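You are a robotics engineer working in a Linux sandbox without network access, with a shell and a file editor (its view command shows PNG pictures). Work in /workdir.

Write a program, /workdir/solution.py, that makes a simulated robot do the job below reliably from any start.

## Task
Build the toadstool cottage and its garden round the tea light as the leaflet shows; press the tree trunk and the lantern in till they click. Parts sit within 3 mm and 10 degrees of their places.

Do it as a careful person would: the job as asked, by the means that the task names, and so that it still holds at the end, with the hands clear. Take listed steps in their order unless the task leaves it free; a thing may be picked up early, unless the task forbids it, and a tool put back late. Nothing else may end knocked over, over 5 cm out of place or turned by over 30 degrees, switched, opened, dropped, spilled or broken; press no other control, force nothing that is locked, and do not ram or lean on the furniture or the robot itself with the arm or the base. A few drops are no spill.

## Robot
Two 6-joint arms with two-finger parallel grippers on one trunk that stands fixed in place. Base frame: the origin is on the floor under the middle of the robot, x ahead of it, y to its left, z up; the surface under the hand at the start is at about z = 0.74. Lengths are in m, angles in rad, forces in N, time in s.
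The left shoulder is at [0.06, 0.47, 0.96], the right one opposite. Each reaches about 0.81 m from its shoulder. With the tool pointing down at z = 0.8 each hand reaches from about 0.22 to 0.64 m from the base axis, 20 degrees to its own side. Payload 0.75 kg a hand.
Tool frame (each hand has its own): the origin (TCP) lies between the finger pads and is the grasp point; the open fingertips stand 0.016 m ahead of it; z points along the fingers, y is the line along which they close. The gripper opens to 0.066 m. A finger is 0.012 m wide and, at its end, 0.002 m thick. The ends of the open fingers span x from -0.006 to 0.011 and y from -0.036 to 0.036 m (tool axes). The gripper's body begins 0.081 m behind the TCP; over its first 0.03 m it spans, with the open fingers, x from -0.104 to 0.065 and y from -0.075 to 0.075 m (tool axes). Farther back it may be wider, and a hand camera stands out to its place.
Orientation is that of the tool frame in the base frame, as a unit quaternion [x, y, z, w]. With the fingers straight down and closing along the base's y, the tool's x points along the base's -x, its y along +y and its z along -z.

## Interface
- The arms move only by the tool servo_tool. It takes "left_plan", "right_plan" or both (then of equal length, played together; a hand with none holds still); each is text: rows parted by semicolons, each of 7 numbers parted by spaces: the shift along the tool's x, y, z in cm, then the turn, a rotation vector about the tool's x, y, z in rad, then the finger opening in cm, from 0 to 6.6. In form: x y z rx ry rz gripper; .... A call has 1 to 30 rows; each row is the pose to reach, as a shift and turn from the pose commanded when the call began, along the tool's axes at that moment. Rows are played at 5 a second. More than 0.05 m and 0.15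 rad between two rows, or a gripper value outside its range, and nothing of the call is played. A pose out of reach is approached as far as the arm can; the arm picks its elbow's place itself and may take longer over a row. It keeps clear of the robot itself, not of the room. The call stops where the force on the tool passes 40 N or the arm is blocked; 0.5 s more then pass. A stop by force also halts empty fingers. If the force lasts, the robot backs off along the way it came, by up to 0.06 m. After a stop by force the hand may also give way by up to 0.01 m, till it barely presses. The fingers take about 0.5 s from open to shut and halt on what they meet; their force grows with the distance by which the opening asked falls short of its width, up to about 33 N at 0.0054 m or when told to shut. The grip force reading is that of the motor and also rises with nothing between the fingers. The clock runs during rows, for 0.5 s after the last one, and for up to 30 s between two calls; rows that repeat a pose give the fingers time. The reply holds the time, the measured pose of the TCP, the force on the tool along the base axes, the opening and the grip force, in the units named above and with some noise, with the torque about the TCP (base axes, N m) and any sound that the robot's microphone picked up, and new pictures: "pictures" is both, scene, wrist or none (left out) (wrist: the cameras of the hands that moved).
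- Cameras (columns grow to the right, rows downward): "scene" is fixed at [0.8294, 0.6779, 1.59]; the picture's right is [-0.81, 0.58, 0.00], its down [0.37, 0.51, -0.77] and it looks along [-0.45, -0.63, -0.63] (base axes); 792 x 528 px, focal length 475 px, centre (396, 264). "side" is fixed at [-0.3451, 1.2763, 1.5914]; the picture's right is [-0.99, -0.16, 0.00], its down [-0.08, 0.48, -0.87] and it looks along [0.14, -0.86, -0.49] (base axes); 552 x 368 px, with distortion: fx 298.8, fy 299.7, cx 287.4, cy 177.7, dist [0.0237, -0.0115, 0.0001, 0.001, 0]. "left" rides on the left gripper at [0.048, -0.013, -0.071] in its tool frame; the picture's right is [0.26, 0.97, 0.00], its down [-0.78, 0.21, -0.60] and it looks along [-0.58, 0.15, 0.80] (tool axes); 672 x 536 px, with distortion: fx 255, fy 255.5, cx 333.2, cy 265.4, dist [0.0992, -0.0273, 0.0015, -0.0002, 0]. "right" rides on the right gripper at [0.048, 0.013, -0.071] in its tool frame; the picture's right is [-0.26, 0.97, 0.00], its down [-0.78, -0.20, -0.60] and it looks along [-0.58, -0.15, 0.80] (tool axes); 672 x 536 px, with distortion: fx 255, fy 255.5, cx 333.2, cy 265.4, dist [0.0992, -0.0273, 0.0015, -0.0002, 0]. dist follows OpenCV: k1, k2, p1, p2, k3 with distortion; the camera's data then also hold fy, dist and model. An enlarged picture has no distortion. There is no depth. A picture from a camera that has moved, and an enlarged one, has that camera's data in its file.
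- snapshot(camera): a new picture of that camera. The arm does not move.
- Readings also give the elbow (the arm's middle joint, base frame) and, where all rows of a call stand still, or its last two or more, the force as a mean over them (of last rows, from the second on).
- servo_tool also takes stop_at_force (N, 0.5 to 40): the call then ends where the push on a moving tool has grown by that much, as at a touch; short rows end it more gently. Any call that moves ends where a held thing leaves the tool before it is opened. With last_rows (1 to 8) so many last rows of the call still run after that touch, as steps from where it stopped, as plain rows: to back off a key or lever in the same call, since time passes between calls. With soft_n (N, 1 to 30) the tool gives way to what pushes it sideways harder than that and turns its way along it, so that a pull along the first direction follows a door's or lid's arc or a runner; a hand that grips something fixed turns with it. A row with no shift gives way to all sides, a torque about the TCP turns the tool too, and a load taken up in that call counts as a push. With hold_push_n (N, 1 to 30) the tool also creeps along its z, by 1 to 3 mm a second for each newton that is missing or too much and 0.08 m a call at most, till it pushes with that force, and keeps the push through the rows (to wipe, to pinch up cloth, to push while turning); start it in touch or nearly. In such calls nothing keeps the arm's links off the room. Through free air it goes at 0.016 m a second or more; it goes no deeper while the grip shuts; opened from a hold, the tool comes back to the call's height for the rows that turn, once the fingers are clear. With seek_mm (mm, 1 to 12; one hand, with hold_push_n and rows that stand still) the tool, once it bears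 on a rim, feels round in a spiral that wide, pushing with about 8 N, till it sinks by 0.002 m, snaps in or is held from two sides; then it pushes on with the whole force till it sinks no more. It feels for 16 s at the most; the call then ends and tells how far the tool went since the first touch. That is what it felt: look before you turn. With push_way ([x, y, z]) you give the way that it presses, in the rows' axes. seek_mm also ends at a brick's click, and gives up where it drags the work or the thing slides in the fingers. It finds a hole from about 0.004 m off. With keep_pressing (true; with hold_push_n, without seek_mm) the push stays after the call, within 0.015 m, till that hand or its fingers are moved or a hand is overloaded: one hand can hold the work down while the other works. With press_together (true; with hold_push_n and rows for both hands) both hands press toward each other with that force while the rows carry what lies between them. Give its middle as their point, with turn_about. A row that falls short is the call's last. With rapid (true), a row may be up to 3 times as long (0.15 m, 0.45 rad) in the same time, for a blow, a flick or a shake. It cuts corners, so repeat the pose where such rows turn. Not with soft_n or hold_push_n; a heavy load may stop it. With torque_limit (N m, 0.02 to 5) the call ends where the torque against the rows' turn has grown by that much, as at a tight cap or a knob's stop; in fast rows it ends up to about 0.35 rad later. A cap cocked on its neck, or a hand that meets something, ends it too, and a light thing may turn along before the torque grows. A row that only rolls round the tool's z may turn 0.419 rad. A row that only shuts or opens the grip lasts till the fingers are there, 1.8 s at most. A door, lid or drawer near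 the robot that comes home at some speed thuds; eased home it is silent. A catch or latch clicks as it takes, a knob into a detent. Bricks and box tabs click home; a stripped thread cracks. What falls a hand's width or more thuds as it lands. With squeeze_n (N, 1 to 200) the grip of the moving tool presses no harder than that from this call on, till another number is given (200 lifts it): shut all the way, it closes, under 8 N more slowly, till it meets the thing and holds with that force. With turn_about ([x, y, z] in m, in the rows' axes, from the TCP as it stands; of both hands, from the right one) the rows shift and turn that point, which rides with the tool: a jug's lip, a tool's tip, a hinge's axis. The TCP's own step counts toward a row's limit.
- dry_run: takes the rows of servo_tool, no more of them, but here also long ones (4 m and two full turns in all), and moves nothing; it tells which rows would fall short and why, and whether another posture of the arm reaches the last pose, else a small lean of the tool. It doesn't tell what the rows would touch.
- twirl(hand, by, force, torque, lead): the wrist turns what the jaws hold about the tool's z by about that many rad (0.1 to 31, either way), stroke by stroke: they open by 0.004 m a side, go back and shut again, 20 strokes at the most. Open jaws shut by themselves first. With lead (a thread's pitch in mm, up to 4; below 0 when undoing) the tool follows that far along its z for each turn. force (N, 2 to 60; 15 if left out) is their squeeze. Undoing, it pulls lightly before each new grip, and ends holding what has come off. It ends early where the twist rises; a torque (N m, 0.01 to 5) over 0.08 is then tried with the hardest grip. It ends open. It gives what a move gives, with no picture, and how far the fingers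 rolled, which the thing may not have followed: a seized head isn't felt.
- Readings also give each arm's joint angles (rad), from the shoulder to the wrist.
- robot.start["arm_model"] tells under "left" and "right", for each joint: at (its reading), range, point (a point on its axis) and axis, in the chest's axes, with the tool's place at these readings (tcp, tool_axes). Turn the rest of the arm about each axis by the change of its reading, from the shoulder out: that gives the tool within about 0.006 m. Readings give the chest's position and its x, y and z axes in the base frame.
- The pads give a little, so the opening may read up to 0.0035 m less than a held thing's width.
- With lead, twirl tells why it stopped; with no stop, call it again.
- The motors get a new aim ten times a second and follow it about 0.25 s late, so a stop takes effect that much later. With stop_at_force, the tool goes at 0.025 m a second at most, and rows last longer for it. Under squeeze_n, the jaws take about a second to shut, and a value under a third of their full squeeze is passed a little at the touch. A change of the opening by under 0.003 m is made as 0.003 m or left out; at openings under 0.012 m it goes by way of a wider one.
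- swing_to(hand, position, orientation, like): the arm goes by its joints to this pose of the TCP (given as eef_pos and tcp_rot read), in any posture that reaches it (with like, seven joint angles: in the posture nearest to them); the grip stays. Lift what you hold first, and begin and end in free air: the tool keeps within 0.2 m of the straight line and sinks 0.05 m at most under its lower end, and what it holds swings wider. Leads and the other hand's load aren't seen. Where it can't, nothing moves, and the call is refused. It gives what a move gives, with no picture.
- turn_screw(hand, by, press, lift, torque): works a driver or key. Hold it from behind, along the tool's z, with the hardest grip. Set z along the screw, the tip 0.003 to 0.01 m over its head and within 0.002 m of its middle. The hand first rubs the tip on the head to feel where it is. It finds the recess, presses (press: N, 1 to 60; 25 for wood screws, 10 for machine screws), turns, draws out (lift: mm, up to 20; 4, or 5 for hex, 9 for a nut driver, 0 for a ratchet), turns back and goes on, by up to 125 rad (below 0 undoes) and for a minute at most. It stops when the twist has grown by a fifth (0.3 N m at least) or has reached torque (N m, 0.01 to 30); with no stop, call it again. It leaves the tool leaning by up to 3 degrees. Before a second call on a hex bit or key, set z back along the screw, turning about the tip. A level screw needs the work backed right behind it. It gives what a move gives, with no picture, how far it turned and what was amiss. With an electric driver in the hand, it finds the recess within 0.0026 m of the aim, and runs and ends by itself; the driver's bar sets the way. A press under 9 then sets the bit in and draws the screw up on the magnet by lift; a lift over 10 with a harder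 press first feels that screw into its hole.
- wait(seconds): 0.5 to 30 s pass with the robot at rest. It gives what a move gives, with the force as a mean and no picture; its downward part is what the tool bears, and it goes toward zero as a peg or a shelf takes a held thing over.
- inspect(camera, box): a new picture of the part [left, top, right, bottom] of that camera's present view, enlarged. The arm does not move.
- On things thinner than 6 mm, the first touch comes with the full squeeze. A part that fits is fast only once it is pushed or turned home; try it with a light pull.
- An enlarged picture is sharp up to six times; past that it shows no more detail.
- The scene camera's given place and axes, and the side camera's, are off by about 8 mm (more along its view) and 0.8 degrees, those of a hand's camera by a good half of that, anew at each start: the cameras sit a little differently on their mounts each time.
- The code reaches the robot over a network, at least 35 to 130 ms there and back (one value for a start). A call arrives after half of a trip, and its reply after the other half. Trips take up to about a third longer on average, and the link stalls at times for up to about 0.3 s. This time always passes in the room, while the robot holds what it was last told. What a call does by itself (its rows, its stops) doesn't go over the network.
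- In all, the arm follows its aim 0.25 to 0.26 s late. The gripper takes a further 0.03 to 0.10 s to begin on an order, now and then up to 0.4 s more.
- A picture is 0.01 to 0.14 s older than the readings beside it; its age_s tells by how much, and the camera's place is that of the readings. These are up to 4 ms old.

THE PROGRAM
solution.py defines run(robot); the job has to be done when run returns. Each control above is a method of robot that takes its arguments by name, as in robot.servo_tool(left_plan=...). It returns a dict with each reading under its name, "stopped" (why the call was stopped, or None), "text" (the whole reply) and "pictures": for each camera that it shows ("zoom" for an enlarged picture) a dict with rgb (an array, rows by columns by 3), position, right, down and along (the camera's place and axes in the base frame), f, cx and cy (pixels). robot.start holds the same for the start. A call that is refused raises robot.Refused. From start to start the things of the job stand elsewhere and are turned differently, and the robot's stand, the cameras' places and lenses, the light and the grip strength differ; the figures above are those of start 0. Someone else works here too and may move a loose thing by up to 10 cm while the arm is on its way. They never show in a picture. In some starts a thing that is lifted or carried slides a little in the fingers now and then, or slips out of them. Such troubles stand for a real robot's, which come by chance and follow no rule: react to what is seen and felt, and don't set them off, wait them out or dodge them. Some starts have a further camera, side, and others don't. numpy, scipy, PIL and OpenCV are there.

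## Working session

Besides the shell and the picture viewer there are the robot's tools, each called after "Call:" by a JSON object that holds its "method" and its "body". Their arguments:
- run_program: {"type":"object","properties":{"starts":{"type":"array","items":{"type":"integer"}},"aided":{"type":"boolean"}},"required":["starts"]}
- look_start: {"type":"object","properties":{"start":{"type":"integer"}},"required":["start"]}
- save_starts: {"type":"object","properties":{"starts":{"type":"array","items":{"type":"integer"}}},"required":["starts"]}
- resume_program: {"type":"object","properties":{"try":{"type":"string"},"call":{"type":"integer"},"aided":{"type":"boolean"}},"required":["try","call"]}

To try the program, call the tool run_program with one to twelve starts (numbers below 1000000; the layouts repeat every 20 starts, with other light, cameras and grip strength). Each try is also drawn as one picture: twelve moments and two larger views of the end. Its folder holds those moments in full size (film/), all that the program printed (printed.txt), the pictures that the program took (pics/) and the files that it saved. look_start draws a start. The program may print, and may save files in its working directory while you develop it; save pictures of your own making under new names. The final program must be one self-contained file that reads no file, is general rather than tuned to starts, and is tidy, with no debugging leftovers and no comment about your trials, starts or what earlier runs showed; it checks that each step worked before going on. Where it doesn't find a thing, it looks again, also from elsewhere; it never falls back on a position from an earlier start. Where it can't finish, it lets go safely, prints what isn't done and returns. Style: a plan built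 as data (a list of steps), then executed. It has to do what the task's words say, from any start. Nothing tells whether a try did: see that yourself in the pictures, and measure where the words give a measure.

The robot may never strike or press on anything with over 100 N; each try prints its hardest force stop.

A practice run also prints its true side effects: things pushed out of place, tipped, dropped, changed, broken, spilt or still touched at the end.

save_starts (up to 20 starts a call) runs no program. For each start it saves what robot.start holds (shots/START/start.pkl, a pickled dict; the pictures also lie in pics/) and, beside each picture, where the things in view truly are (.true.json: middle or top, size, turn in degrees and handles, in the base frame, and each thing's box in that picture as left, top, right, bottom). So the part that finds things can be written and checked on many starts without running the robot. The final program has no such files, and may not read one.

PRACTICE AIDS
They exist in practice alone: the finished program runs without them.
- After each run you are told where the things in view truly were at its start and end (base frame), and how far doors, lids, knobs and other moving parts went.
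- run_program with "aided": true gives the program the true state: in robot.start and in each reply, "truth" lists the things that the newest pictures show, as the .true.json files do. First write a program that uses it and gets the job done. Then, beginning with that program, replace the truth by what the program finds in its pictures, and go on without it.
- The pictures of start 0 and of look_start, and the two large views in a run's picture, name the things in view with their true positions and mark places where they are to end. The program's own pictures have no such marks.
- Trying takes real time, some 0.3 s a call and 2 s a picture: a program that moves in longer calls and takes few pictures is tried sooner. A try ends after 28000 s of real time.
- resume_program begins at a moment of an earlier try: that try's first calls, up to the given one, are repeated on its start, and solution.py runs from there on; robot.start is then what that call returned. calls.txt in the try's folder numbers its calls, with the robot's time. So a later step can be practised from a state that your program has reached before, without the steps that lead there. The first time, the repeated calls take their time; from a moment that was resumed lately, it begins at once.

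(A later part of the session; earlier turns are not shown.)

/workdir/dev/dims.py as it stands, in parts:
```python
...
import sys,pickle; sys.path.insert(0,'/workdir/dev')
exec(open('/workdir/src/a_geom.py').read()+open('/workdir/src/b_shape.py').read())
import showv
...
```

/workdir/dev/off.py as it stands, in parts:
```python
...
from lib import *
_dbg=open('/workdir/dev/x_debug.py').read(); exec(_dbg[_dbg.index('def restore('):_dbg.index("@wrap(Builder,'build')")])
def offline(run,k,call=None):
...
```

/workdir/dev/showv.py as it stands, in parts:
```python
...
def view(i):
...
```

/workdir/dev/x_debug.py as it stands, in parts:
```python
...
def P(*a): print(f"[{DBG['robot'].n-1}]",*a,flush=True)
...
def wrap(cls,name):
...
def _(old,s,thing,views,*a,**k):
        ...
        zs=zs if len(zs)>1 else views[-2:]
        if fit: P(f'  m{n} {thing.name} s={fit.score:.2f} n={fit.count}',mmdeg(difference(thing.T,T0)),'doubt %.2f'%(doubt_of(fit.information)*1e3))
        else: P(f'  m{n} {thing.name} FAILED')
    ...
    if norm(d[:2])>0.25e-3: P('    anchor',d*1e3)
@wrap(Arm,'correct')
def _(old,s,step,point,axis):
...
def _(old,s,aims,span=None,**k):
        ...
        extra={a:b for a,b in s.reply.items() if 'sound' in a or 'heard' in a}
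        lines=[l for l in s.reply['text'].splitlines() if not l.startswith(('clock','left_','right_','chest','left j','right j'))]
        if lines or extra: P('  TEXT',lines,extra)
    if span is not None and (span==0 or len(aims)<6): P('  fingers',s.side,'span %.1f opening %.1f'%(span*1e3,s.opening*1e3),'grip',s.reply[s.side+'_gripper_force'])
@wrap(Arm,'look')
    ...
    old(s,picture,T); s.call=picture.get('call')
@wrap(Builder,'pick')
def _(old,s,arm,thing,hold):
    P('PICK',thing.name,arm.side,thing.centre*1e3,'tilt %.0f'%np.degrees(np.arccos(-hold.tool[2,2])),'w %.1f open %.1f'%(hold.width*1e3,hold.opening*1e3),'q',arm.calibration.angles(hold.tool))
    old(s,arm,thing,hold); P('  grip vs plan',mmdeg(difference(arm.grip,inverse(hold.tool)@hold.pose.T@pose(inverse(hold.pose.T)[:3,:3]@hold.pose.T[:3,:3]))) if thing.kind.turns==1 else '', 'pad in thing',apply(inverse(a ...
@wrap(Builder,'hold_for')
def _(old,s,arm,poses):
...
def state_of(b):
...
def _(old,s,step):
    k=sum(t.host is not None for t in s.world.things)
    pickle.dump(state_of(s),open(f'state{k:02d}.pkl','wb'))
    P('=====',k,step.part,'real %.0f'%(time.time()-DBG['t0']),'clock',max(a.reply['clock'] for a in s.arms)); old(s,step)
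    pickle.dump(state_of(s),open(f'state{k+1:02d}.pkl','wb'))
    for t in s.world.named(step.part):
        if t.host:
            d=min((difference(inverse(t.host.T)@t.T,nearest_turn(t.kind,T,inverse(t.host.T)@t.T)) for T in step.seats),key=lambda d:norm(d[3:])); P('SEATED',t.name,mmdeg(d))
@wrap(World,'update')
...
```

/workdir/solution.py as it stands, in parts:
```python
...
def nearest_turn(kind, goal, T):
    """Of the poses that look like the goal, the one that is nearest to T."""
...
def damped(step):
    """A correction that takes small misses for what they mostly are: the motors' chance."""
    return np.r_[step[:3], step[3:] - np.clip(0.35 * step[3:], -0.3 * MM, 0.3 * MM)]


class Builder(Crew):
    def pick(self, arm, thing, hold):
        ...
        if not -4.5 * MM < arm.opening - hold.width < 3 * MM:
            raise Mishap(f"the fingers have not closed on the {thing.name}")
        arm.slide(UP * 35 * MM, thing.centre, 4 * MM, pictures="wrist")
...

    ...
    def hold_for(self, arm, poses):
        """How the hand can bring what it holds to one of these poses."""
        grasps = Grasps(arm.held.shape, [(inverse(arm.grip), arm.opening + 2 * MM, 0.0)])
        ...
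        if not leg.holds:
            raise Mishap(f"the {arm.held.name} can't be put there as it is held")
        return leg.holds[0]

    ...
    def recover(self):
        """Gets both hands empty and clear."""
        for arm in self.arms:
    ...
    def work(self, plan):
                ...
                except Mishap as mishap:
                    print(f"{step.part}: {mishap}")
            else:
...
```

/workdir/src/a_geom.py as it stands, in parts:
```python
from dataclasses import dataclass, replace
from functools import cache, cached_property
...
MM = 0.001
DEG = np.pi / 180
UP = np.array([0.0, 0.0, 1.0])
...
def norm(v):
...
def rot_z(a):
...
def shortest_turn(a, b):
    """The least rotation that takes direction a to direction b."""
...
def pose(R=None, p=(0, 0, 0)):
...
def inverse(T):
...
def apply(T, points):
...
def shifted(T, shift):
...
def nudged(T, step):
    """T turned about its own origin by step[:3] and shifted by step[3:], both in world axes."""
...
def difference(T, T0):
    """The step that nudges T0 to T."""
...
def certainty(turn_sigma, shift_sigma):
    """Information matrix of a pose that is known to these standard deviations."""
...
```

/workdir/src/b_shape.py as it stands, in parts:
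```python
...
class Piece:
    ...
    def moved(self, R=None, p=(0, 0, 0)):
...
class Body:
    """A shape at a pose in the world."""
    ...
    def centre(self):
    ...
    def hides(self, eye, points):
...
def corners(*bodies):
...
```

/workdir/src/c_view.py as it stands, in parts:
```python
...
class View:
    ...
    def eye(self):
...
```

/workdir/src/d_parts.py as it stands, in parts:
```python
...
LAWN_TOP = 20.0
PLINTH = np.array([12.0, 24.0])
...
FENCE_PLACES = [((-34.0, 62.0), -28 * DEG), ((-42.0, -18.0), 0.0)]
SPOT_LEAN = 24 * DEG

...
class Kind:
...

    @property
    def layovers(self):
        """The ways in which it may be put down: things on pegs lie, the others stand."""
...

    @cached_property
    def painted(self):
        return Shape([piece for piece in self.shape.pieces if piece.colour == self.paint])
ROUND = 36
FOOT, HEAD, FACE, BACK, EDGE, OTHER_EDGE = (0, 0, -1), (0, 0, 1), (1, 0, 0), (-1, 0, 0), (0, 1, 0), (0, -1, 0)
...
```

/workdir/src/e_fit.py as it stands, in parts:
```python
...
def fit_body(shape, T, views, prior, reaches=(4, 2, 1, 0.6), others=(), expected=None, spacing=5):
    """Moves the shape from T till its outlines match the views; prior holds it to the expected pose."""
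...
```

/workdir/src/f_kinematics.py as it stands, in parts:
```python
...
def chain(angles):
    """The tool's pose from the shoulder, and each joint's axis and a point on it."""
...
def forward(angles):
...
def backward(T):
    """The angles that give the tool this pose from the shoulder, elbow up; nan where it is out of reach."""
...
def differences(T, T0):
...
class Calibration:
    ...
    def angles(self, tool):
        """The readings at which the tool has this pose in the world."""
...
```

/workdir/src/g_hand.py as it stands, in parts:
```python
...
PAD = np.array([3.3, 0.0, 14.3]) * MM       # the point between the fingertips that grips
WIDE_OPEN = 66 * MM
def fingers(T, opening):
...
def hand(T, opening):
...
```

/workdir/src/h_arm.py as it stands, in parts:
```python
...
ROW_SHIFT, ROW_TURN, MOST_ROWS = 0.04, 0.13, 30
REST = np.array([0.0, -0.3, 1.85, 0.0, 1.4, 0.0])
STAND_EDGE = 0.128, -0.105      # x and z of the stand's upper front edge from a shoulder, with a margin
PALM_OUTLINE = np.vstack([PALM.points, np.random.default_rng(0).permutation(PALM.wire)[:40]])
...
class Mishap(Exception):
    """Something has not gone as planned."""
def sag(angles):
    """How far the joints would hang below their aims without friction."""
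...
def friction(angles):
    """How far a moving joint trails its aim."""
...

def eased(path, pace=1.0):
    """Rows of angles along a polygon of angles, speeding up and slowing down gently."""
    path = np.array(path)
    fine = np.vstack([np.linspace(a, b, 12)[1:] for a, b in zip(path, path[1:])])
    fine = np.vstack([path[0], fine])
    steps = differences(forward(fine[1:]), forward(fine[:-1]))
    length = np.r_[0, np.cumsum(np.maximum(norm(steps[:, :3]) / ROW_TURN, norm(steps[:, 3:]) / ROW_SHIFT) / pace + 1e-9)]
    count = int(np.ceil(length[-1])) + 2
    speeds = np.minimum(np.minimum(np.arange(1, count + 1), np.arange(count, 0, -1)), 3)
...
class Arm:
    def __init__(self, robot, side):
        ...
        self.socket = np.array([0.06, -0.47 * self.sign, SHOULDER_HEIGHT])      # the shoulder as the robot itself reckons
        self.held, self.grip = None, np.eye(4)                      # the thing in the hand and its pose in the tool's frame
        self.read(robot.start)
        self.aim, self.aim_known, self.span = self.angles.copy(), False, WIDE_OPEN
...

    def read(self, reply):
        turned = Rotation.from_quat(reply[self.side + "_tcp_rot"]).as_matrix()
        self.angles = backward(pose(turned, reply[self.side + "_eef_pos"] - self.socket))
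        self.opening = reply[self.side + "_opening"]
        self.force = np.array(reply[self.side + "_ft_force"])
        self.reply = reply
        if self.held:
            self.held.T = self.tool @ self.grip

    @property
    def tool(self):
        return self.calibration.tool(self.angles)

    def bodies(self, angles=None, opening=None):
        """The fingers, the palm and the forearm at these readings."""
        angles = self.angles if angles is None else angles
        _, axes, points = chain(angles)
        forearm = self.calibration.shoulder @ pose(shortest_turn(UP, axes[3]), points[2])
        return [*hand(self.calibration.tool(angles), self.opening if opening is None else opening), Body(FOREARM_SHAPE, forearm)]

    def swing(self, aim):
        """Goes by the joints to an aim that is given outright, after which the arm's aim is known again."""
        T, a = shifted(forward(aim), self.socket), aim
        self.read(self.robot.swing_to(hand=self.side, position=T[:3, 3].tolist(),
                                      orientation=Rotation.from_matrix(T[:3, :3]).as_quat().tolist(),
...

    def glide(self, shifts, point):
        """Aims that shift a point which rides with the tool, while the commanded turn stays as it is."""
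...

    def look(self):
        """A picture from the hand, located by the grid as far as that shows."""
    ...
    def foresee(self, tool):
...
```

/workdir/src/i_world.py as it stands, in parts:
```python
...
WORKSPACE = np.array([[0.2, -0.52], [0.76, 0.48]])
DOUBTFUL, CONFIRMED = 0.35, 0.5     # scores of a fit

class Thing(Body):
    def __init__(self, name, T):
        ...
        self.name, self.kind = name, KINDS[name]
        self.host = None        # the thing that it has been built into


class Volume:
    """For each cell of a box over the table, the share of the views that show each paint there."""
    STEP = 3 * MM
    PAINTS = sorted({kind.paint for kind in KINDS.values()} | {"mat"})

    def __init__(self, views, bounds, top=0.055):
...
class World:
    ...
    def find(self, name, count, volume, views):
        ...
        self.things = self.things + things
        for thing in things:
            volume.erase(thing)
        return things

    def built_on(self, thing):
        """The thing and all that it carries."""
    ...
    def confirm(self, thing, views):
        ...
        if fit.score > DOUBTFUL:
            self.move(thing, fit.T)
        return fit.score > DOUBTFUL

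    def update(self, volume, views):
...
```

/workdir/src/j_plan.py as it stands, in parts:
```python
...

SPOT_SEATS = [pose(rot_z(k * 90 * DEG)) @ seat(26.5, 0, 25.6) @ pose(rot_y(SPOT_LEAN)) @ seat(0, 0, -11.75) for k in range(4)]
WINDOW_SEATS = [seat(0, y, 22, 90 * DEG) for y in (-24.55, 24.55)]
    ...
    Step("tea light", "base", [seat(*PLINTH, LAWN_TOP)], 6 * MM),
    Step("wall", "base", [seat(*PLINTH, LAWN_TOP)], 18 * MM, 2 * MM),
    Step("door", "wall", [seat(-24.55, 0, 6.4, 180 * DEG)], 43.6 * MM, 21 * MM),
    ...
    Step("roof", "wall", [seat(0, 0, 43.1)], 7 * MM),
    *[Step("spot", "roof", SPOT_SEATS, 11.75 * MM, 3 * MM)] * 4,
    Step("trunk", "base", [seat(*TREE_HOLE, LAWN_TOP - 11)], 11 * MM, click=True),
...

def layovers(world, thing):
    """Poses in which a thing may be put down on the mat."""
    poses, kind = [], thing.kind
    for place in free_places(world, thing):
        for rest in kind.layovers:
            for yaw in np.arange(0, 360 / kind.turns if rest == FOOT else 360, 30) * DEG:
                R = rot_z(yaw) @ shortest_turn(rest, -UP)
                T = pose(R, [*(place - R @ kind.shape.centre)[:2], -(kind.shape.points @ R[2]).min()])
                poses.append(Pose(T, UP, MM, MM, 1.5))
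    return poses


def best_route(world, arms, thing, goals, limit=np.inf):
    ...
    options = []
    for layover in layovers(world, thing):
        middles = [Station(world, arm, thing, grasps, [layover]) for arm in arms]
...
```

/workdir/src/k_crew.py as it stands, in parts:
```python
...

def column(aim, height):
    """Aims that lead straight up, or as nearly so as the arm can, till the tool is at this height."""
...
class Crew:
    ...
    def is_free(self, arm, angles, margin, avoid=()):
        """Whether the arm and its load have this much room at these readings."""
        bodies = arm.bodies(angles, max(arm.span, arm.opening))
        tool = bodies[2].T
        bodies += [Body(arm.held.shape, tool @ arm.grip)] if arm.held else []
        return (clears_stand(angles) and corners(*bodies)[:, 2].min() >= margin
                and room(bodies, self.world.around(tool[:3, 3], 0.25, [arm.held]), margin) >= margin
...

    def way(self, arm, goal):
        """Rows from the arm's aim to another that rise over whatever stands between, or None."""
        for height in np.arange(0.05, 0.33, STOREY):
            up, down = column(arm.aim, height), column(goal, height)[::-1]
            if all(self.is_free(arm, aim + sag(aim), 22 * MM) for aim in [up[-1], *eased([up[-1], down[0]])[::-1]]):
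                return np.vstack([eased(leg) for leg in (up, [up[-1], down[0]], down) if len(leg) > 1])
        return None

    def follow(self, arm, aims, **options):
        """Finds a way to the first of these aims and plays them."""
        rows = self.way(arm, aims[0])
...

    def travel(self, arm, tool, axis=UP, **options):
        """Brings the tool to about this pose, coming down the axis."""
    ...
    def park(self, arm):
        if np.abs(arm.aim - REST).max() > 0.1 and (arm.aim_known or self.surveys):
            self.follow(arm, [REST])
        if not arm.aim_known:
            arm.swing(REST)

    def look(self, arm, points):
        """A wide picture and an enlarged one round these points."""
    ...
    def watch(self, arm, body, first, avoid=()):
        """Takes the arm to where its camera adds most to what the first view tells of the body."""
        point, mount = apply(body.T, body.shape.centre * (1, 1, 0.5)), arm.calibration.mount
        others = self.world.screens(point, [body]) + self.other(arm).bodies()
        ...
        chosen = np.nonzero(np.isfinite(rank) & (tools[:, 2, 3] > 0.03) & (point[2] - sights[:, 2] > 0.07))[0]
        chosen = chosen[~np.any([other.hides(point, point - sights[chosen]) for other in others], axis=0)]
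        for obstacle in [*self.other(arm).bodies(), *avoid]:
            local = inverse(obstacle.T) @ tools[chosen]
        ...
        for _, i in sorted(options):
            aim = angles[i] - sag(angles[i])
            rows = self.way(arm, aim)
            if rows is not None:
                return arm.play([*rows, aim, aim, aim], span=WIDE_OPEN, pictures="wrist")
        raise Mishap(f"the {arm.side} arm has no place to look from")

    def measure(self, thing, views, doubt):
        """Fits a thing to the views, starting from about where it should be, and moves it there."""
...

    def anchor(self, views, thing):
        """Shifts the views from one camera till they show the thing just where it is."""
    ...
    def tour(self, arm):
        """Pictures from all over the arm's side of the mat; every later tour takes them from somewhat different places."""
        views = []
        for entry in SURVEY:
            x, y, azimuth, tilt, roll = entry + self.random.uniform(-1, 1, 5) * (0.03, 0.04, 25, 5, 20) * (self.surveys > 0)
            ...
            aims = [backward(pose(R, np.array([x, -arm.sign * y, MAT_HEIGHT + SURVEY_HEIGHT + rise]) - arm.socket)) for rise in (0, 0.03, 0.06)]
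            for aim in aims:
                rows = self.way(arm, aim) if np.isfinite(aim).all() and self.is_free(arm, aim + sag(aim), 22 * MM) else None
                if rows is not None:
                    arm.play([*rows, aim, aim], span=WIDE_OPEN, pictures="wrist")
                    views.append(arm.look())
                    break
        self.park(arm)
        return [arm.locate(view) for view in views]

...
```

```bash
cd /workdir && python - <<'E'
p='src/h_arm.py'; s=open(p).read()
s=s.replace('''STAND_EDGE =''','''STIFFNESS = np.array([165.0, 335.0, 335.0, 60.0, 125.0, 60.0])      # of the joints, in N m per rad
STAND_EDGE =''')
s=s.replace('''def eased(path, pace=1.0):''','''def rows_between(angles):
    """How many rows each step from one set of angles to the next takes."""
    steps = differences(forward(angles[1:]), forward(angles[:-1]))
    return np.maximum(norm(steps[:, :3]) / ROW_TURN, norm(steps[:, 3:]) / ROW_SHIFT)


def eased(path):''')
s=s.replace('''    path = np.array(path)
    fine = np.vstack([np.linspace(a, b, 12)[1:] for a, b in zip(path, path[1:])])
    fine = np.vstack([path[0], fine])
    steps = differences(forward(fine[1:]), forward(fine[:-1]))
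    length = np.r_[0, np.cumsum(np.maximum(norm(steps[:, :3]) / ROW_TURN, norm(steps[:, 3:]) / ROW_SHIFT) / pace + 1e-9)]
''','''    fine = np.vstack([path[0], *(np.linspace(a, b, 12)[1:] for a, b in zip(path, path[1:]))])
    length = np.r_[0, np.cumsum(rows_between(fine) + 1e-9)]
''')
old=s[s.index("    def read(self, reply):"):s.index("    @property\n    def tool(self):")]
new='''    def read(self, reply):
        turned = Rotation.from_quat(reply[self.side + "_tcp_rot"]).as_matrix()
        self.angles = backward(pose(turned, reply[self.side + "_eef_pos"] - self.socket))
        self.opening = reply[self.side + "_opening"]
        self.force = np.array(reply.get(self.side + "_mean force", reply[self.side + "_ft_force"]))
        self.torque = np.array(reply[self.side + "_ft_torque"])
        self.reply = reply
        if self.held:
            self.held.T = self.tool @ self.grip

    def order(self, control, **arguments):
        """Calls one of the robot's moving controls."""
        try:
            self.read(control(**arguments))
        except self.robot.Refused as refusal:
            raise Mishap(f"a move of the {self.side} arm was refused: {refusal}") from refusal
        trouble = self.reply["stopped"] or ("out of reach" in self.reply["text"] and "a pose is out of reach")
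        if trouble:
            self.aim, self.aim_known = self.angles - sag(self.angles), False
            raise Mishap(f"the {self.side} arm was stopped: {trouble}")

'''
s=s.replace(old,new)
old=s[s.index("        self.read(self.robot.swing_to("):s.index("    def glide(")]
new='''        self.order(self.robot.swing_to, hand=self.side, position=T[:3, 3].tolist(),
                   orientation=Rotation.from_matrix(T[:3, :3]).as_quat().tolist(),
                   like=[self.sign * a[0], a[1], 0.0, a[2], self.sign * a[3], a[4], self.sign * a[5]])
        self.aim, self.aim_known = np.array(aim), True

    def play(self, aims, span=None, **options):
        """Plays rows of aims, with the fingers asked to this span."""
        aims = np.vstack([self.aim, *aims])
        if np.isnan(aims).any():
            raise Mishap("a pose is out of reach")
        aims = np.vstack([np.linspace(a, b, int(rows / 1.08) + 2)[1:] for a, b, rows in zip(aims, aims[1:], rows_between(aims))])
        self.span = self.span if span is None else span
        for first in range(0, len(aims), MOST_ROWS):
            part, last = aims[first:first + MOST_ROWS], first + MOST_ROWS >= len(aims)
            steps = differences(inverse(forward(self.aim)) @ forward(part), np.eye(4))
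            rows = np.c_[steps[:, 3:] * 100, steps[:, :3], np.full(len(part), self.span * 100)]
            plan = "; ".join(" ".join(f"{v:.5f}" for v in row) for row in rows)
            self.order(self.robot.servo_tool, **{self.side + "_plan": plan}, **options if last else {})
            for aim, limit in zip(part, friction(part)):
                self.aim, self.pull = aim, np.clip(self.pull + aim - self.aim, -limit, limit)

'''
s=s.replace(old,new)
s=s.replace('''    def look(self):''','''    def press(self, force, point):
        """Loads each joint so that the tool, which is in touch, presses at the point with this force and no other."""
        T, axes, points = chain(self.angles)
        wanted = np.cross(axes, apply(T @ inverse(self.tool), point) - points) @ force
        present = -np.cross(axes, T[:3, 3] - points) @ self.force - axes @ self.torque
        self.play(self.aim + np.outer([0.35, 0.7, 1, 1, 1], 0.85 * (wanted - present) / STIFFNESS))

    def look(self):''')
open(p,'w').write(s)

p='src/d_parts.py'; s=open(p).read()
s=s.replace("SPOT_LEAN = 24 * DEG","SPOT_LEAN = 28 * DEG")
s=s.replace('''    @cached_property
    def painted(self):''','''    def nearest(self, goal, T):
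        """Of the poses that look like the goal, the one that is nearest to T."""
        M = goal[:3, :3].T @ T[:3, :3]
        yaw, period = np.arctan2(M[1, 0] - M[0, 1], M[0, 0] + M[1, 1]), 2 * np.pi / self.turns
        return goal @ pose(rot_z(yaw if self.turns == ROUND else np.round(yaw / period) * period))

    @cached_property
    def painted(self):''')
open(p,'w').write(s)

p='src/i_world.py'; s=open(p).read()
s=s.replace('''        self.host = None        # the thing that it has been built into
''','''        self.host = None        # the thing that it has been built into
        self.views = []         # that have shown it since it last moved

    def strays(self, goal, angle, distance):
        """Whether it is turned or shifted by more than this from a pose that looks like the goal."""
        goal = self.kind.nearest(goal, self.T)
        return norm(difference(goal, self.T)[:3]) > angle or norm(apply(goal, self.shape.centre) - self.centre) > distance
''')
s=s.replace('''        for thing in things:
            volume.erase(thing)
        return things
''','''        for thing in things:
            thing.views = best_views(views, thing.centre, 4, self.screens(thing.centre, [thing]))
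            volume.erase(thing)
        return things
''')
s=s.replace('''            self.move(thing, fit.T)
        return fit.score''','''            self.move(thing, fit.T)
            thing.views = views[:4]
        return fit.score''')
open(p,'w').write(s)

p='src/j_plan.py'; s=open(p).read()
s=s.replace('''[seat(*PLINTH, LAWN_TOP)], 18 * MM, 2 * MM)''','''[seat(*PLINTH, LAWN_TOP)], 7 * MM, 2 * MM)''')
s=s.replace("@ seat(0, 0, -11.75) for","@ seat(0, 0, -10.8) for").replace('SPOT_SEATS, 11.75 * MM, 3 * MM','SPOT_SEATS, 10.8 * MM, 3 * MM')
open(p,'w').write(s)

p='src/k_crew.py'; s=open(p).read()
old=s[s.index("    def follow(self"):s.index("    def travel(")]
new='''    def steady(self, arm):
        """Makes the arm's aim known again after a stop, in free air."""
        if not arm.aim_known:
            arm.play(eased([arm.aim, *column(arm.aim, 0.17)]))
            arm.swing(arm.aim)

    def follow(self, arm, aims, **options):
        """Finds a way to the first of these aims and plays them."""
        self.steady(arm)
        rows = self.way(arm, aims[0]) if np.isfinite(aims).all() else None
        if rows is None:
            raise NoWay(f"there is no free way for the {arm.side} arm")
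        arm.play([*rows, *aims[1:]], **options)

'''
s=s.replace(old,new)
s=s.replace('''def column(aim, height):''','''class NoWay(Mishap):
    """An arm can't get to a place, and hasn't moved."""


def column(aim, height):''')
s=s.replace('''        if np.abs(arm.aim - REST).max() > 0.1 and (arm.aim_known or self.surveys):
            self.follow(arm, [REST])
        if not arm.aim_known:
            arm.swing(REST)
''','''        if np.abs(arm.aim - REST).max() > 0.1:
            self.follow(arm, [REST])
''')
s=s.replace('''        chosen = chosen[~np.any([other.hides(point, point - sights[chosen]) for other in others], axis=0)]
''','''        for probe in apply(body.T, self.random.choice(body.shape.wire, 8)):
            rank[chosen] += 0.3 * np.any([other.hides(probe, point - sights[chosen]) for other in others], axis=0)
''')
s=s.replace('''            aim = angles[i] - sag(angles[i])
            rows = self.way(arm, aim)
            if rows is not None:
                return arm.play([*rows, aim, aim, aim], span=WIDE_OPEN, pictures="wrist")
        raise Mishap(f"the {arm.side} arm has no place to look from")''','''            with suppress(NoWay):
                return self.follow(arm, [angles[i] - sag(angles[i])] * 4, pictures="wrist")
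        raise NoWay(f"the {arm.side} arm has no place to look from")''')
s=s.replace("point, mount = apply(body.T, body.shape.centre * (1, 1, 0.5)), arm.calibration.mount","point, mount = apply(body.T, body.shape.centre * (1, 1, 0.7)), arm.calibration.mount")
old=s[s.index("    def measure("):s.index("    def anchor(")]
new='''    def measure(self, thing, views, doubt, earlier=()):
        """Fits a thing to new views and earlier ones, starting from about where it should be, and moves it there."""
        others, prior, middle = self.world.screens(thing.centre, [thing]), certainty(*doubt), pose(p=thing.shape.centre)
        best = fit_body(thing.shape, thing.T, [*earlier, *views], prior, others=others)
        for k, step in enumerate(self.random.normal(size=(24, 6)) * np.repeat(doubt, 3)):
            if k < 6 or best.score < CLEAR:
                origin, scale, reaches = (thing.T, 1.5, (5, 3, 2, 1, 0.6)) if k % 2 else (best.T, 0.5, (2, 1, 0.6, 0.6))
                start = nudged(origin @ middle, step * scale) @ inverse(middle)
                best = max(best, fit_body(thing.shape, start, [*earlier, *views], prior, reaches, others, thing.T), key=evidence)
        if fit_body(thing.shape, best.T, views, certainty(0.3 * DEG, 0.2 * MM), (0.6,), others).score < DOUBTFUL:
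            raise Mishap(f"the {thing.name} is not where it was expected")
        self.world.move(thing, thing.kind.nearest(best.T, thing.T))
        return best

'''
s=s.replace(old,new)
old=s[s.index("            for aim in aims:\n"):s.index("        self.park(arm)\n        return [arm.locate")]
new='''            for aim in aims:
                if np.isfinite(aim).all() and self.is_free(arm, aim + sag(aim), 22 * MM):
                    with suppress(NoWay):
                        self.follow(arm, [aim] * 3, pictures="wrist")
                        views.append(arm.look())
                        break
'''
s=s.replace(old,new)
s=s.replace('''        """Pictures from all over the arm's side of the mat; every later tour takes them from somewhat different places."""
        views = []
''','''        """Pictures from all over the arm's side of the mat; every later tour takes them from somewhat different places."""
        views = []
''')
s=s.replace('''    def look(self, arm, points):''','''    def open_wide(self, arm):
        """Lifts an empty hand clear, and takes its fingers out of its camera's sight."""
        if arm.span < WIDE_OPEN:
            arm.play([*eased([arm.aim, *column(arm.aim, 0.13)])])
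            arm.play([arm.aim], span=WIDE_OPEN)

    def look(self, arm, points):''')
open(p,'w').write(s)
p='src/i_world.py'; s=open(p).read()
s=s.replace("DOUBTFUL, CONFIRMED = 0.35, 0.5 ","DOUBTFUL, CONFIRMED, CLEAR = 0.35, 0.5, 0.7 ")
open(p,'w').write(s)
p='src/a_geom.py'; s=open(p).read()
s=s.replace("from dataclasses","from contextlib import suppress\nfrom dataclasses")
open(p,'w').write(s)
E
grep -n "WIDE_OPEN" src/k_crew.py
```

```text
105:        if arm.span < WIDE_OPEN:
107:            arm.play([arm.aim], span=WIDE_OPEN)
132:            points = corners(*hand(np.eye(4), WIDE_OPEN)) @ np.swapaxes(local[:, :3, :3], 1, 2) + local[:, None, :3, 3]
```

```bash
cd /workdir && python - <<'E'
p='src/k_crew.py'; s=open(p).read()
s=s.replace(s[s.index("    def open_wide("):s.index("    def look(self, arm, points):")],"")
old=s[s.index("        bodies = arm.bodies(angles, max("):s.index("        return (clears_stand")]
s=s.replace(old,'''        bodies = arm.bodies(angles, arm.opening if arm.held else WIDE_OPEN)
        tool = bodies[2].T
        bodies += [Body(arm.held.shape, tool @ arm.grip)] if arm.held else fingers(tool, 0.0)
''')
old=s[s.index("    def way(self"):s.index("    def steady(")]
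s=s.replace(old,'''    def way(self, arm, goal):
        """Rows that rise from the arm's aim over whatever stands before the goal, and rows that go on from there."""
        for height in np.arange(0.05, 0.33, STOREY):
            up, down = column(arm.aim, height), column(goal, height)[::-1]
            over = np.linspace(down[0], up[-1], int(1.5 * rows_between(np.array([up[-1], down[0]]))[0]) + 2)
            if all(self.is_free(arm, aim + sag(aim), 22 * MM) for aim in over):
                return eased(up), [*eased([up[-1], down[0]]), *eased(down)]
        raise NoWay(f"there is no free way for the {arm.side} arm")

''')
old=s[s.index("    def follow(self"):s.index("    def travel(")]
s=s.replace(old,'''    def follow(self, arm, aims, span=None, **options):
        """Finds a way to the first of these aims and plays them; the fingers go to the span once they are clear."""
        if np.isnan(aims).any():
            raise NoWay(f"a pose is out of the {arm.side} arm's reach")
        self.steady(arm)
        rise, rest = self.way(arm, aims[0])
        if span not in (None, arm.span) and len(rise):
            arm.play(rise)
            rise = []
        arm.play([*rise, *rest, *aims[1:]], span, **options)

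''')
s=s.replace("arm.play(eased([arm.aim, *column(arm.aim, 0.17)]))","arm.play([arm.aim, *eased(column(arm.aim, 0.17))])")
s=s.replace('* 4, pictures="wrist")','* 4, WIDE_OPEN, pictures="wrist")').replace('[aim] * 3, pictures="wrist")','[aim] * 3, WIDE_OPEN, pictures="wrist")')
open(p,'w').write(s)
p='src/h_arm.py'; s=open(p).read()
s=s.replace('''    fine = np.vstack([path[0], *(np''','''    if len(path) < 2:
        return []
    fine = np.vstack([path[0], *(np''')
open(p,'w').write(s)
E
cat > src/l_work.py <<'E'


# ---------------------------------------------------------------- taking and placing

SQUEEZE, FULL_SQUEEZE, CLICK_FORCE = 20, 200, 31
# How far a thing may be turned and shifted from where it is expected.
UNSEEN, IN_HAND, STEADY = (15 * DEG, 2 * MM), (6 * DEG, 2 * MM), (0.7 * DEG, 0.7 * MM)
SEATED = 8 * DEG, 2.3 * MM


class Surprise(Mishap):
    """A closer look has shown a thing to lie otherwise than it was planned for."""


def sideways(shift, axis):
    return shift - axis * (shift @ axis)


def damped(step):
    """A correction that takes small misses for what they mostly are: the motors' chance."""
    return np.r_[step[:3], step[3:] - np.clip(0.35 * step[3:], -0.3 * MM, 0.3 * MM)]


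class Handler(Crew):
    def study(self, arm, thing, hold, doubt):
        """Adds a close look to what is known of a loose thing."""
        views = self.look(arm, corners(thing))
        self.measure(thing, views, doubt, thing.views)
        thing.views = thing.views[-6:] + views[1:]
        if thing.strays(hold.pose.T, 7 * DEG, 3 * MM):
            raise Surprise(f"the {thing.name} lies otherwise than it seemed")

    def line_up(self, arm, goal, axis):
        """Brings the point between the fingertips to the goal, as the camera sees it; gives where it has got to."""
        for attempt in range(8):
            pad = arm.view.tool @ pose(p=PAD)
            step = difference(goal, pad)
            step[:3] *= norm(step[:3]) > (1.5 + 0.5 * attempt) * DEG
            if not step[:3].any() and norm(sideways(step[3:], axis)) < (0.7 + 0.1 * attempt) * MM and norm(step[3:]) < 5 * MM:
                return pad[:3, 3]
            arm.correct(damped(step), pad[:3, 3], axis)
            arm.look()
        raise Mishap(f"the {arm.side} hand can't be lined up")

    def pick(self, arm, thing, hold):
        grasp, axis = inverse(thing.T) @ hold.tool, hold.pose.axis
        rise = axis * ((corners(thing) @ axis).max() - (corners(*fingers(hold.tool, hold.opening)) @ axis).min() + 6 * MM)
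        self.park(self.other(arm))
        self.watch(arm, thing, arm.foresee(shifted(hold.tool, rise)))
        self.study(arm, thing, hold, UNSEEN)
        self.travel(arm, shifted(thing.T @ grasp, rise + 2 * MM * axis), axis, span=hold.opening, pictures="wrist")
        self.study(arm, thing, hold, UNSEEN)
        for _ in range(3):
            goal = thing.T @ grasp @ pose(p=PAD)
            pad = self.line_up(arm, shifted(goal, rise), axis)
            arm.slide(goal[:3, 3] - pad, pad, 4 * MM, pictures="wrist")
            self.measure(thing, self.look(arm, corners(thing)), (1 * DEG, 0.7 * MM))
            if norm(apply(arm.view.tool, PAD) - apply(thing.T @ grasp, PAD)) < 2.6 * MM:
                break
            arm.slide(rise, pad, 4 * MM, pictures="wrist")
            arm.look()
        else:
            raise Mishap(f"the fingers don't get round the {thing.name}")
        grip, thing.views = inverse(arm.view.tool) @ thing.T, []
        arm.play([arm.aim] * 3, span=0, squeeze_n=SQUEEZE)
        if not -4.5 * MM < arm.opening - hold.width < 3 * MM:
            arm.play([arm.aim] * 3, span=hold.opening)
            raise Mishap(f"the fingers have not closed on the {thing.name}")
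        arm.held, arm.grip, arm.width = thing, grip, arm.opening
        arm.slide(axis * 35 * MM, thing.centre, 4 * MM, pictures="wrist")
        self.check_grip(arm, self.look(arm, corners(thing)), (3 * DEG, 1.5 * MM))

    def check_grip(self, arm, views, doubt=IN_HAND):
        arm.held.T = arm.view.tool @ arm.grip
        self.measure(arm.held, views, doubt)
        arm.grip = inverse(arm.view.tool) @ arm.held.T

    def hold_for(self, arm, poses):
        """How the hand can bring what it holds to one of these poses."""
        grasps = Grasps(arm.held.shape, [(inverse(arm.grip), min(arm.opening + 1.5 * MM, WIDE_OPEN - 8 * MM), 0.0)])
        grasps.fitting[0] = True
        leg = best_leg([Station(self.world, arm, arm.held, grasps, poses)])
        if not leg.holds:
            raise NoWay(f"the {arm.held.name} can't be put there as it is held")
        return leg.holds[0]

    def let_go(self, arm, hold):
        thing, arm.held = arm.held, None
        arm.play([arm.aim] * 3, span=hold.opening)
        arm.slide(hold.pose.axis * 25 * MM, thing.centre, 4 * MM, pictures="wrist")

    def put_down(self, arm, poses):
        thing, hold = arm.held, self.hold_for(arm, poses)
        self.park(self.other(arm))
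        self.travel(arm, shifted(hold.tool, 10 * MM * UP), pictures="wrist")
        with suppress(Mishap):
            self.check_grip(arm, self.look(arm, corners(thing)))
        lowest = corners(thing, *fingers(arm.tool, arm.opening))[:, 2].min()
        arm.slide(-UP * (lowest + 1 * MM), thing.centre)
        self.let_go(arm, hold)
        thing.T = shifted(thing.T, -UP * corners(thing)[:, 2].min())


class Fitting:
    """Brings the part in an arm's hand into its seat, while the other arm's camera watches."""

    def __init__(self, crew, arm, step, hold):
        self.crew, self.arm, self.step, self.hold = crew, arm, step, hold
        self.part, self.host = arm.held, crew.world.named(step.host)[0]
        self.seat, self.planned = inverse(self.host.T) @ hold.pose.T, arm.grip

    @property
    def goal(self):
        return self.part.kind.nearest(self.host.T @ self.seat, self.part.T)

    @property
    def axis(self):
        return self.goal[:3, 2]

    @property
    def foot(self):
        return self.part.T[:3, 3]

    @property
    def height(self):
        return (self.foot - self.goal[:3, 3]) @ self.axis

    def sight(self):
        """Measures the host and the part from both hands."""
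        crew, points = self.crew, corners(self.part, Body(self.part.shape, self.goal))
        own, other = crew.look(self.arm, points), crew.look(crew.other(self.arm), points)
        crew.measure(self.host, own + other, STEADY)
        crew.anchor(own, self.host)
        crew.anchor(other, self.host)
        if self.arm.held:
            crew.check_grip(self.arm, own + other)
        else:
            crew.measure(self.part, own + other, IN_HAND)

    def arrive(self):
        crew, arm, hold = self.crew, self.arm, self.hold
        crew.park(crew.other(arm))
        crew.travel(arm, shifted(hold.tool, self.axis * (hold.pose.run + 7 * MM)), self.axis)
        swept = [body for rise in (0, hold.pose.run + 30 * MM) for body in hand(shifted(hold.tool, self.axis * rise), hold.opening)]
        crew.watch(crew.other(arm), self.part, arm.foresee(arm.tool), swept)
        self.sight()

    def enter(self):
        """Lines the part up over the mouth of its seat and lowers it, till it has gone in."""
        depth = self.step.depth
        for attempt in range(14):
            if self.part.strays(self.arm.view.tool @ self.planned, 9 * DEG, 3 * MM):
                raise Mishap(f"the {self.part.name} has shifted in the fingers")
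            miss = difference(shifted(self.goal, self.axis * (depth + 3 * MM)), self.part.T)
            miss[:3] *= norm(miss[:3]) > (1.5 + 0.25 * attempt) * DEG
            aside = sideways(miss[3:], self.axis)
            if self.height < depth - 2 * MM and norm(aside) < 2.5 * MM:
                return
            if miss[:3].any() or norm(aside) > (0.55 + 0.05 * attempt) * MM or self.height < depth + 0.7 * MM:
                dither = sideways(self.crew.random.normal(size=3), self.axis) * max(attempt - 6, 0) * 0.15 * MM
                self.arm.correct(damped(miss) + np.r_[0, 0, 0, dither], self.foot, self.axis)
            else:
                self.arm.slide(self.axis * (depth - 4.5 * MM - self.height), self.foot, pictures="wrist")
            self.sight()
        raise Mishap(f"the {self.part.name} doesn't go into its seat")

    def push(self, most):
        """Presses along the axis with a growing force, till there is a click or the force is reached; then eases off."""
        arm, lag, clicked = self.arm, self.arm.aim - self.arm.angles, False
        for force in np.linspace(0, most, int(most / 4) + 2)[1:]:
            arm.press(-self.axis * force, self.foot)
            clicked = "click" in arm.reply["text"]
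            if clicked:
                break
        arm.play([*eased([arm.aim, arm.angles + lag]), arm.angles + lag])
        return clicked

    def lower(self):
        """Takes the part down as far as the fingers may go."""
        drop = self.hold.pose.drop
        if self.height > drop + 0.5 * MM:
            self.arm.slide(self.axis * (drop - 1.5 * MM - self.height), self.foot, pictures="wrist")
            self.sight()
        if self.step.click:
            self.arm.play([self.arm.aim] * 2, squeeze_n=FULL_SQUEEZE)
            if not self.push(CLICK_FORCE):
                raise Mishap(f"the {self.part.name} has not clicked")
        elif self.height > drop + 1.5 * MM:
            self.push(8)

    def poke(self):
        """Presses on a part that has stuck on its way, with the fingers closed so far that they bear on its top."""
        arm, span = self.arm, max(self.hold.width - 8 * MM, 0)
        rises = np.arange(-25, 30) * MM
        clear = [room(fingers(shifted(arm.tool, self.axis * rise), span), [self.part], MM) > 0 for rise in rises]
        touch = rises[max((k for k, free in enumerate(clear) if not free), default=0)]
        arm.slide(self.axis * max(touch + 4 * MM, 0), self.foot)
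        arm.play([arm.aim] * 3, span=span)
        arm.slide(self.axis * (min(touch, -4 * MM) - min(self.height, self.hold.pose.drop)), self.foot)
        self.push(6)
        arm.slide(self.axis * 20 * MM, self.foot, 4 * MM, pictures="wrist")
        self.sight()

    def run(self):
        arm, part = self.arm, self.part
        self.arrive()
        try:
            self.enter()
            self.lower()
        except Mishap:
            with suppress(Mishap):
                arm.slide(self.axis * (max(self.step.depth - self.height, 0) + 12 * MM), self.foot, 4 * MM)
            raise
        held_at = part.T
        self.crew.let_go(arm, self.hold)
        part.T = self.goal
        try:
            self.sight()
        except Mishap:
            part.T = held_at
            self.sight()
        if part.strays(self.goal, *SEATED) and 0 < self.height < self.step.depth - 2 * MM:
            self.poke()
        if part.strays(self.goal, *SEATED):
            raise Mishap(f"the {part.name} is not in its seat")
        part.T, part.host = part.kind.nearest(part.T, self.host.T @ self.seat), self.host


class Builder(Handler):
    def fetch(self, step, poses):
        """Takes a loose part of the step into a hand that can bring it to one of the poses, and gives that arm."""
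        for _ in range(6):
            loose = sorted((part for part in self.world.named(step.part) if not part.host), key=lambda part: -abs(part.centre[1]))
            routes = ((part, best_route(self.world, self.arms, part, poses)[0]) for part in loose)
            part, route = next(((part, route) for part, route in routes if route), (None, None))
            if not route:
                raise Mishap(f"there is no way to take the {step.part} to its place" if loose else f"the {step.part} has not been found")
            with suppress(Surprise):
                self.pick(route[0].arm, part, route[0].holds[0])
                if len(route) == 1:
                    return route[0].arm
                self.put_down(route[0].arm, [route[0].holds[1].pose])
        raise Mishap(f"the {step.part} can't be taken in the right way")

    def build(self, step):
        if not self.world.named(step.host):
            raise Mishap(f"the {step.host} has not been found")
        seats = [self.world.named(step.host)[0].T @ T for T in step.seats]
        taken = [part.T[:3, 3] for part in self.world.named(step.part) if part.host]
        poses = seat_poses(step, [T for T in seats if all(norm(place - T[:3, 3]) > 8 * MM for place in taken)])
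        arm = self.fetch(step, poses)
        for tries_left in (2, 1, 0):
            try:
                return Fitting(self, arm, step, self.hold_for(arm, poses)).run()
            except Mishap as mishap:
                if not (tries_left and arm.holds) or isinstance(mishap, NoWay):
                    raise
                print(f"{step.part}: {mishap}")

    def recover(self):
        """Gets both hands empty and clear."""
        for arm in self.arms:
            if arm.holds:
                self.put_down(arm, layovers(self.world, arm.held) + as_held(self.world, arm.held))
            arm.held = None
        for arm in sorted(self.arms, key=lambda arm: -arm.tool[2, 3]):
            if self.surveys:
                self.park(arm)
            elif not arm.aim_known:
                arm.swing(REST)

    def work(self, plan):
        for step in plan:
            for attempt in range(4):
                try:
                    if attempt or not self.world.things:
                        self.recover()
                        self.survey()
                    self.build(step)
                    break
                except Mishap as mishap:
                    print(f"{step.part}: {mishap}")
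            else:
                return


def run(robot):
    Builder(robot).work(PLAN)
E
python - <<'E'
p='src/h_arm.py'; s=open(p).read()
s=s.replace('''        self.held, self.grip = None, np.eye(4)                      # the thing in the hand and its pose in the tool's frame
''','''        self.held, self.grip, self.width = None, np.eye(4), 0.0     # the thing in the hand, its pose in the tool's frame
''')
s=s.replace('''    def bodies(self''','''    @property
    def holds(self):
        """Whether the thing that was taken is still between the fingers."""
        return bool(self.held) and self.opening > min(self.width / 2, 5 * MM)

    def bodies(self''')
open(p,'w').write(s)
p='src/j_plan.py'; s=open(p).read()
s=s.replace('''def layovers(world, thing):
    """Poses in which a thing may be put down on the mat."""
    poses, kind = [], thing.kind
    for place in free_places(world, thing):
        for rest in kind.layovers:
            for yaw in np.arange(0, 360 / kind.turns if rest == FOOT else 360, 30) * DEG:
                R = rot_z(yaw) @ shortest_turn(rest, -UP)
                T = pose(R, [*(place - R @ kind.shape.centre)[:2], -(kind.shape.points @ R[2]).min()])
                poses.append(Pose(T, UP, MM, MM, 1.5))
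    return poses
''','''def layovers(world, thing, rests, drop=MM, cost=1.5):
    """Poses in which a thing may be put down on the mat, with one of these directions of its own pointing down."""
    poses, kind = [], thing.kind
    for place in free_places(world, thing):
        for rest in rests:
            for yaw in np.arange(0, 360 / kind.turns if rest == FOOT else 360, 30) * DEG:
                R = rot_z(yaw) @ shortest_turn(rest, -UP)
                T = pose(R, [*(place - R @ kind.shape.centre)[:2], -(kind.shape.points @ R[2]).min()])
                poses.append(Pose(T, UP, MM, drop, cost))
    return poses
''')
s=s.replace("for layover in layovers(world, thing):","for layover in layovers(world, thing, thing.kind.layovers):")
open(p,'w').write(s)
p='src/l_work.py'; s=open(p).read()
s=s.replace('''                self.put_down(arm, layovers(self.world, arm.held) + as_held(self.world, arm.held))
''','''                as_held = [tuple(-arm.held.T[2, :3]), tuple(arm.grip[2, :3])]
                self.put_down(arm, layovers(self.world, arm.held, arm.held.kind.layovers)
                              + layovers(self.world, arm.held, as_held, 8 * MM, 8.0))
''')
open(p,'w').write(s)
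p='dev/x_debug.py'; s=open(p).read()
s=s.replace("@wrap(Builder,'pick')","@wrap(Handler,'pick')").replace("@wrap(Builder,'hold_for')","@wrap(Handler,'hold_for')")
s=s.replace("nearest_turn(t.kind,T,inverse(t.host.T)@t.T)","t.kind.nearest(T,inverse(t.host.T)@t.T)")
s=s.replace("    old(s,arm,thing,hold); P('  grip","    try: old(s,arm,thing,hold)\n    except Surprise as e: P('SURPRISE',e); raise\n    P('  grip")
s=s.replace("    for t in s.world.named(step.part):\n        if t.host:","    for t in s.world.named(step.part):\n        if t.host and t not in before:")
s=s.replace("    k=sum(t.host is not None for t in s.world.things)\n    pickle.dump(state_of(s),open(f'state{k:02d}.pkl','wb'))","    before=[t for t in s.world.things if t.host]; k=len(before)\n    if not os.path.exists(f'state{k:02d}.pkl') or k==0: pickle.dump(state_of(s),open(f'state{k:02d}.pkl','wb'))")
s=s.replace("@wrap(Arm,'correct')","""@wrap(Fitting,'sight')
def _(old,s):
    old(s); d=difference(s.part.T,s.goal); P('    height %.1f aside %.2f turn %.1f'%(s.height*1e3,norm(sideways(d[3:],s.axis))*1e3,norm(d[:3])/DEG))
@wrap(Arm,'press')
def _(old,s,force,point):
    p0=apply(s.tool,PAD); old(s,force,point); P('  press',force,'F',s.force,'M',s.torque,'moved',(apply(s.tool,PAD)-p0)*1e3,'lag',(s.aim-s.angles+sag(s.angles))*1e3)
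@wrap(Arm,'correct')""")
s=s.replace("'doubt %.2f'%(doubt_of(fit.information)*1e3))","'doubt %.2f'%(doubt_of(fit.information)*1e3)) if thing.host is None and thing.name!='base' or fit.score<0.6 or norm(difference(thing.T,T0)[3:])>0.4e-3 else 0")
s=s.replace("        lines=[l for l","        lines=[l for l").replace("'right j'))]","'right j'))]")
s=s.replace("if span is not None and (span==0 or len(aims)<6)","if span is not None and span==0")
open(p,'w').write(s)
E
dev/go 019_start8 6 17; grep -n "===== 6" runs/019_start8/printed.txt
```

```text
resume 019_start8 at call 283
2288 lines
36:[47] ===== 6 spot real 252 clock 560.1
```

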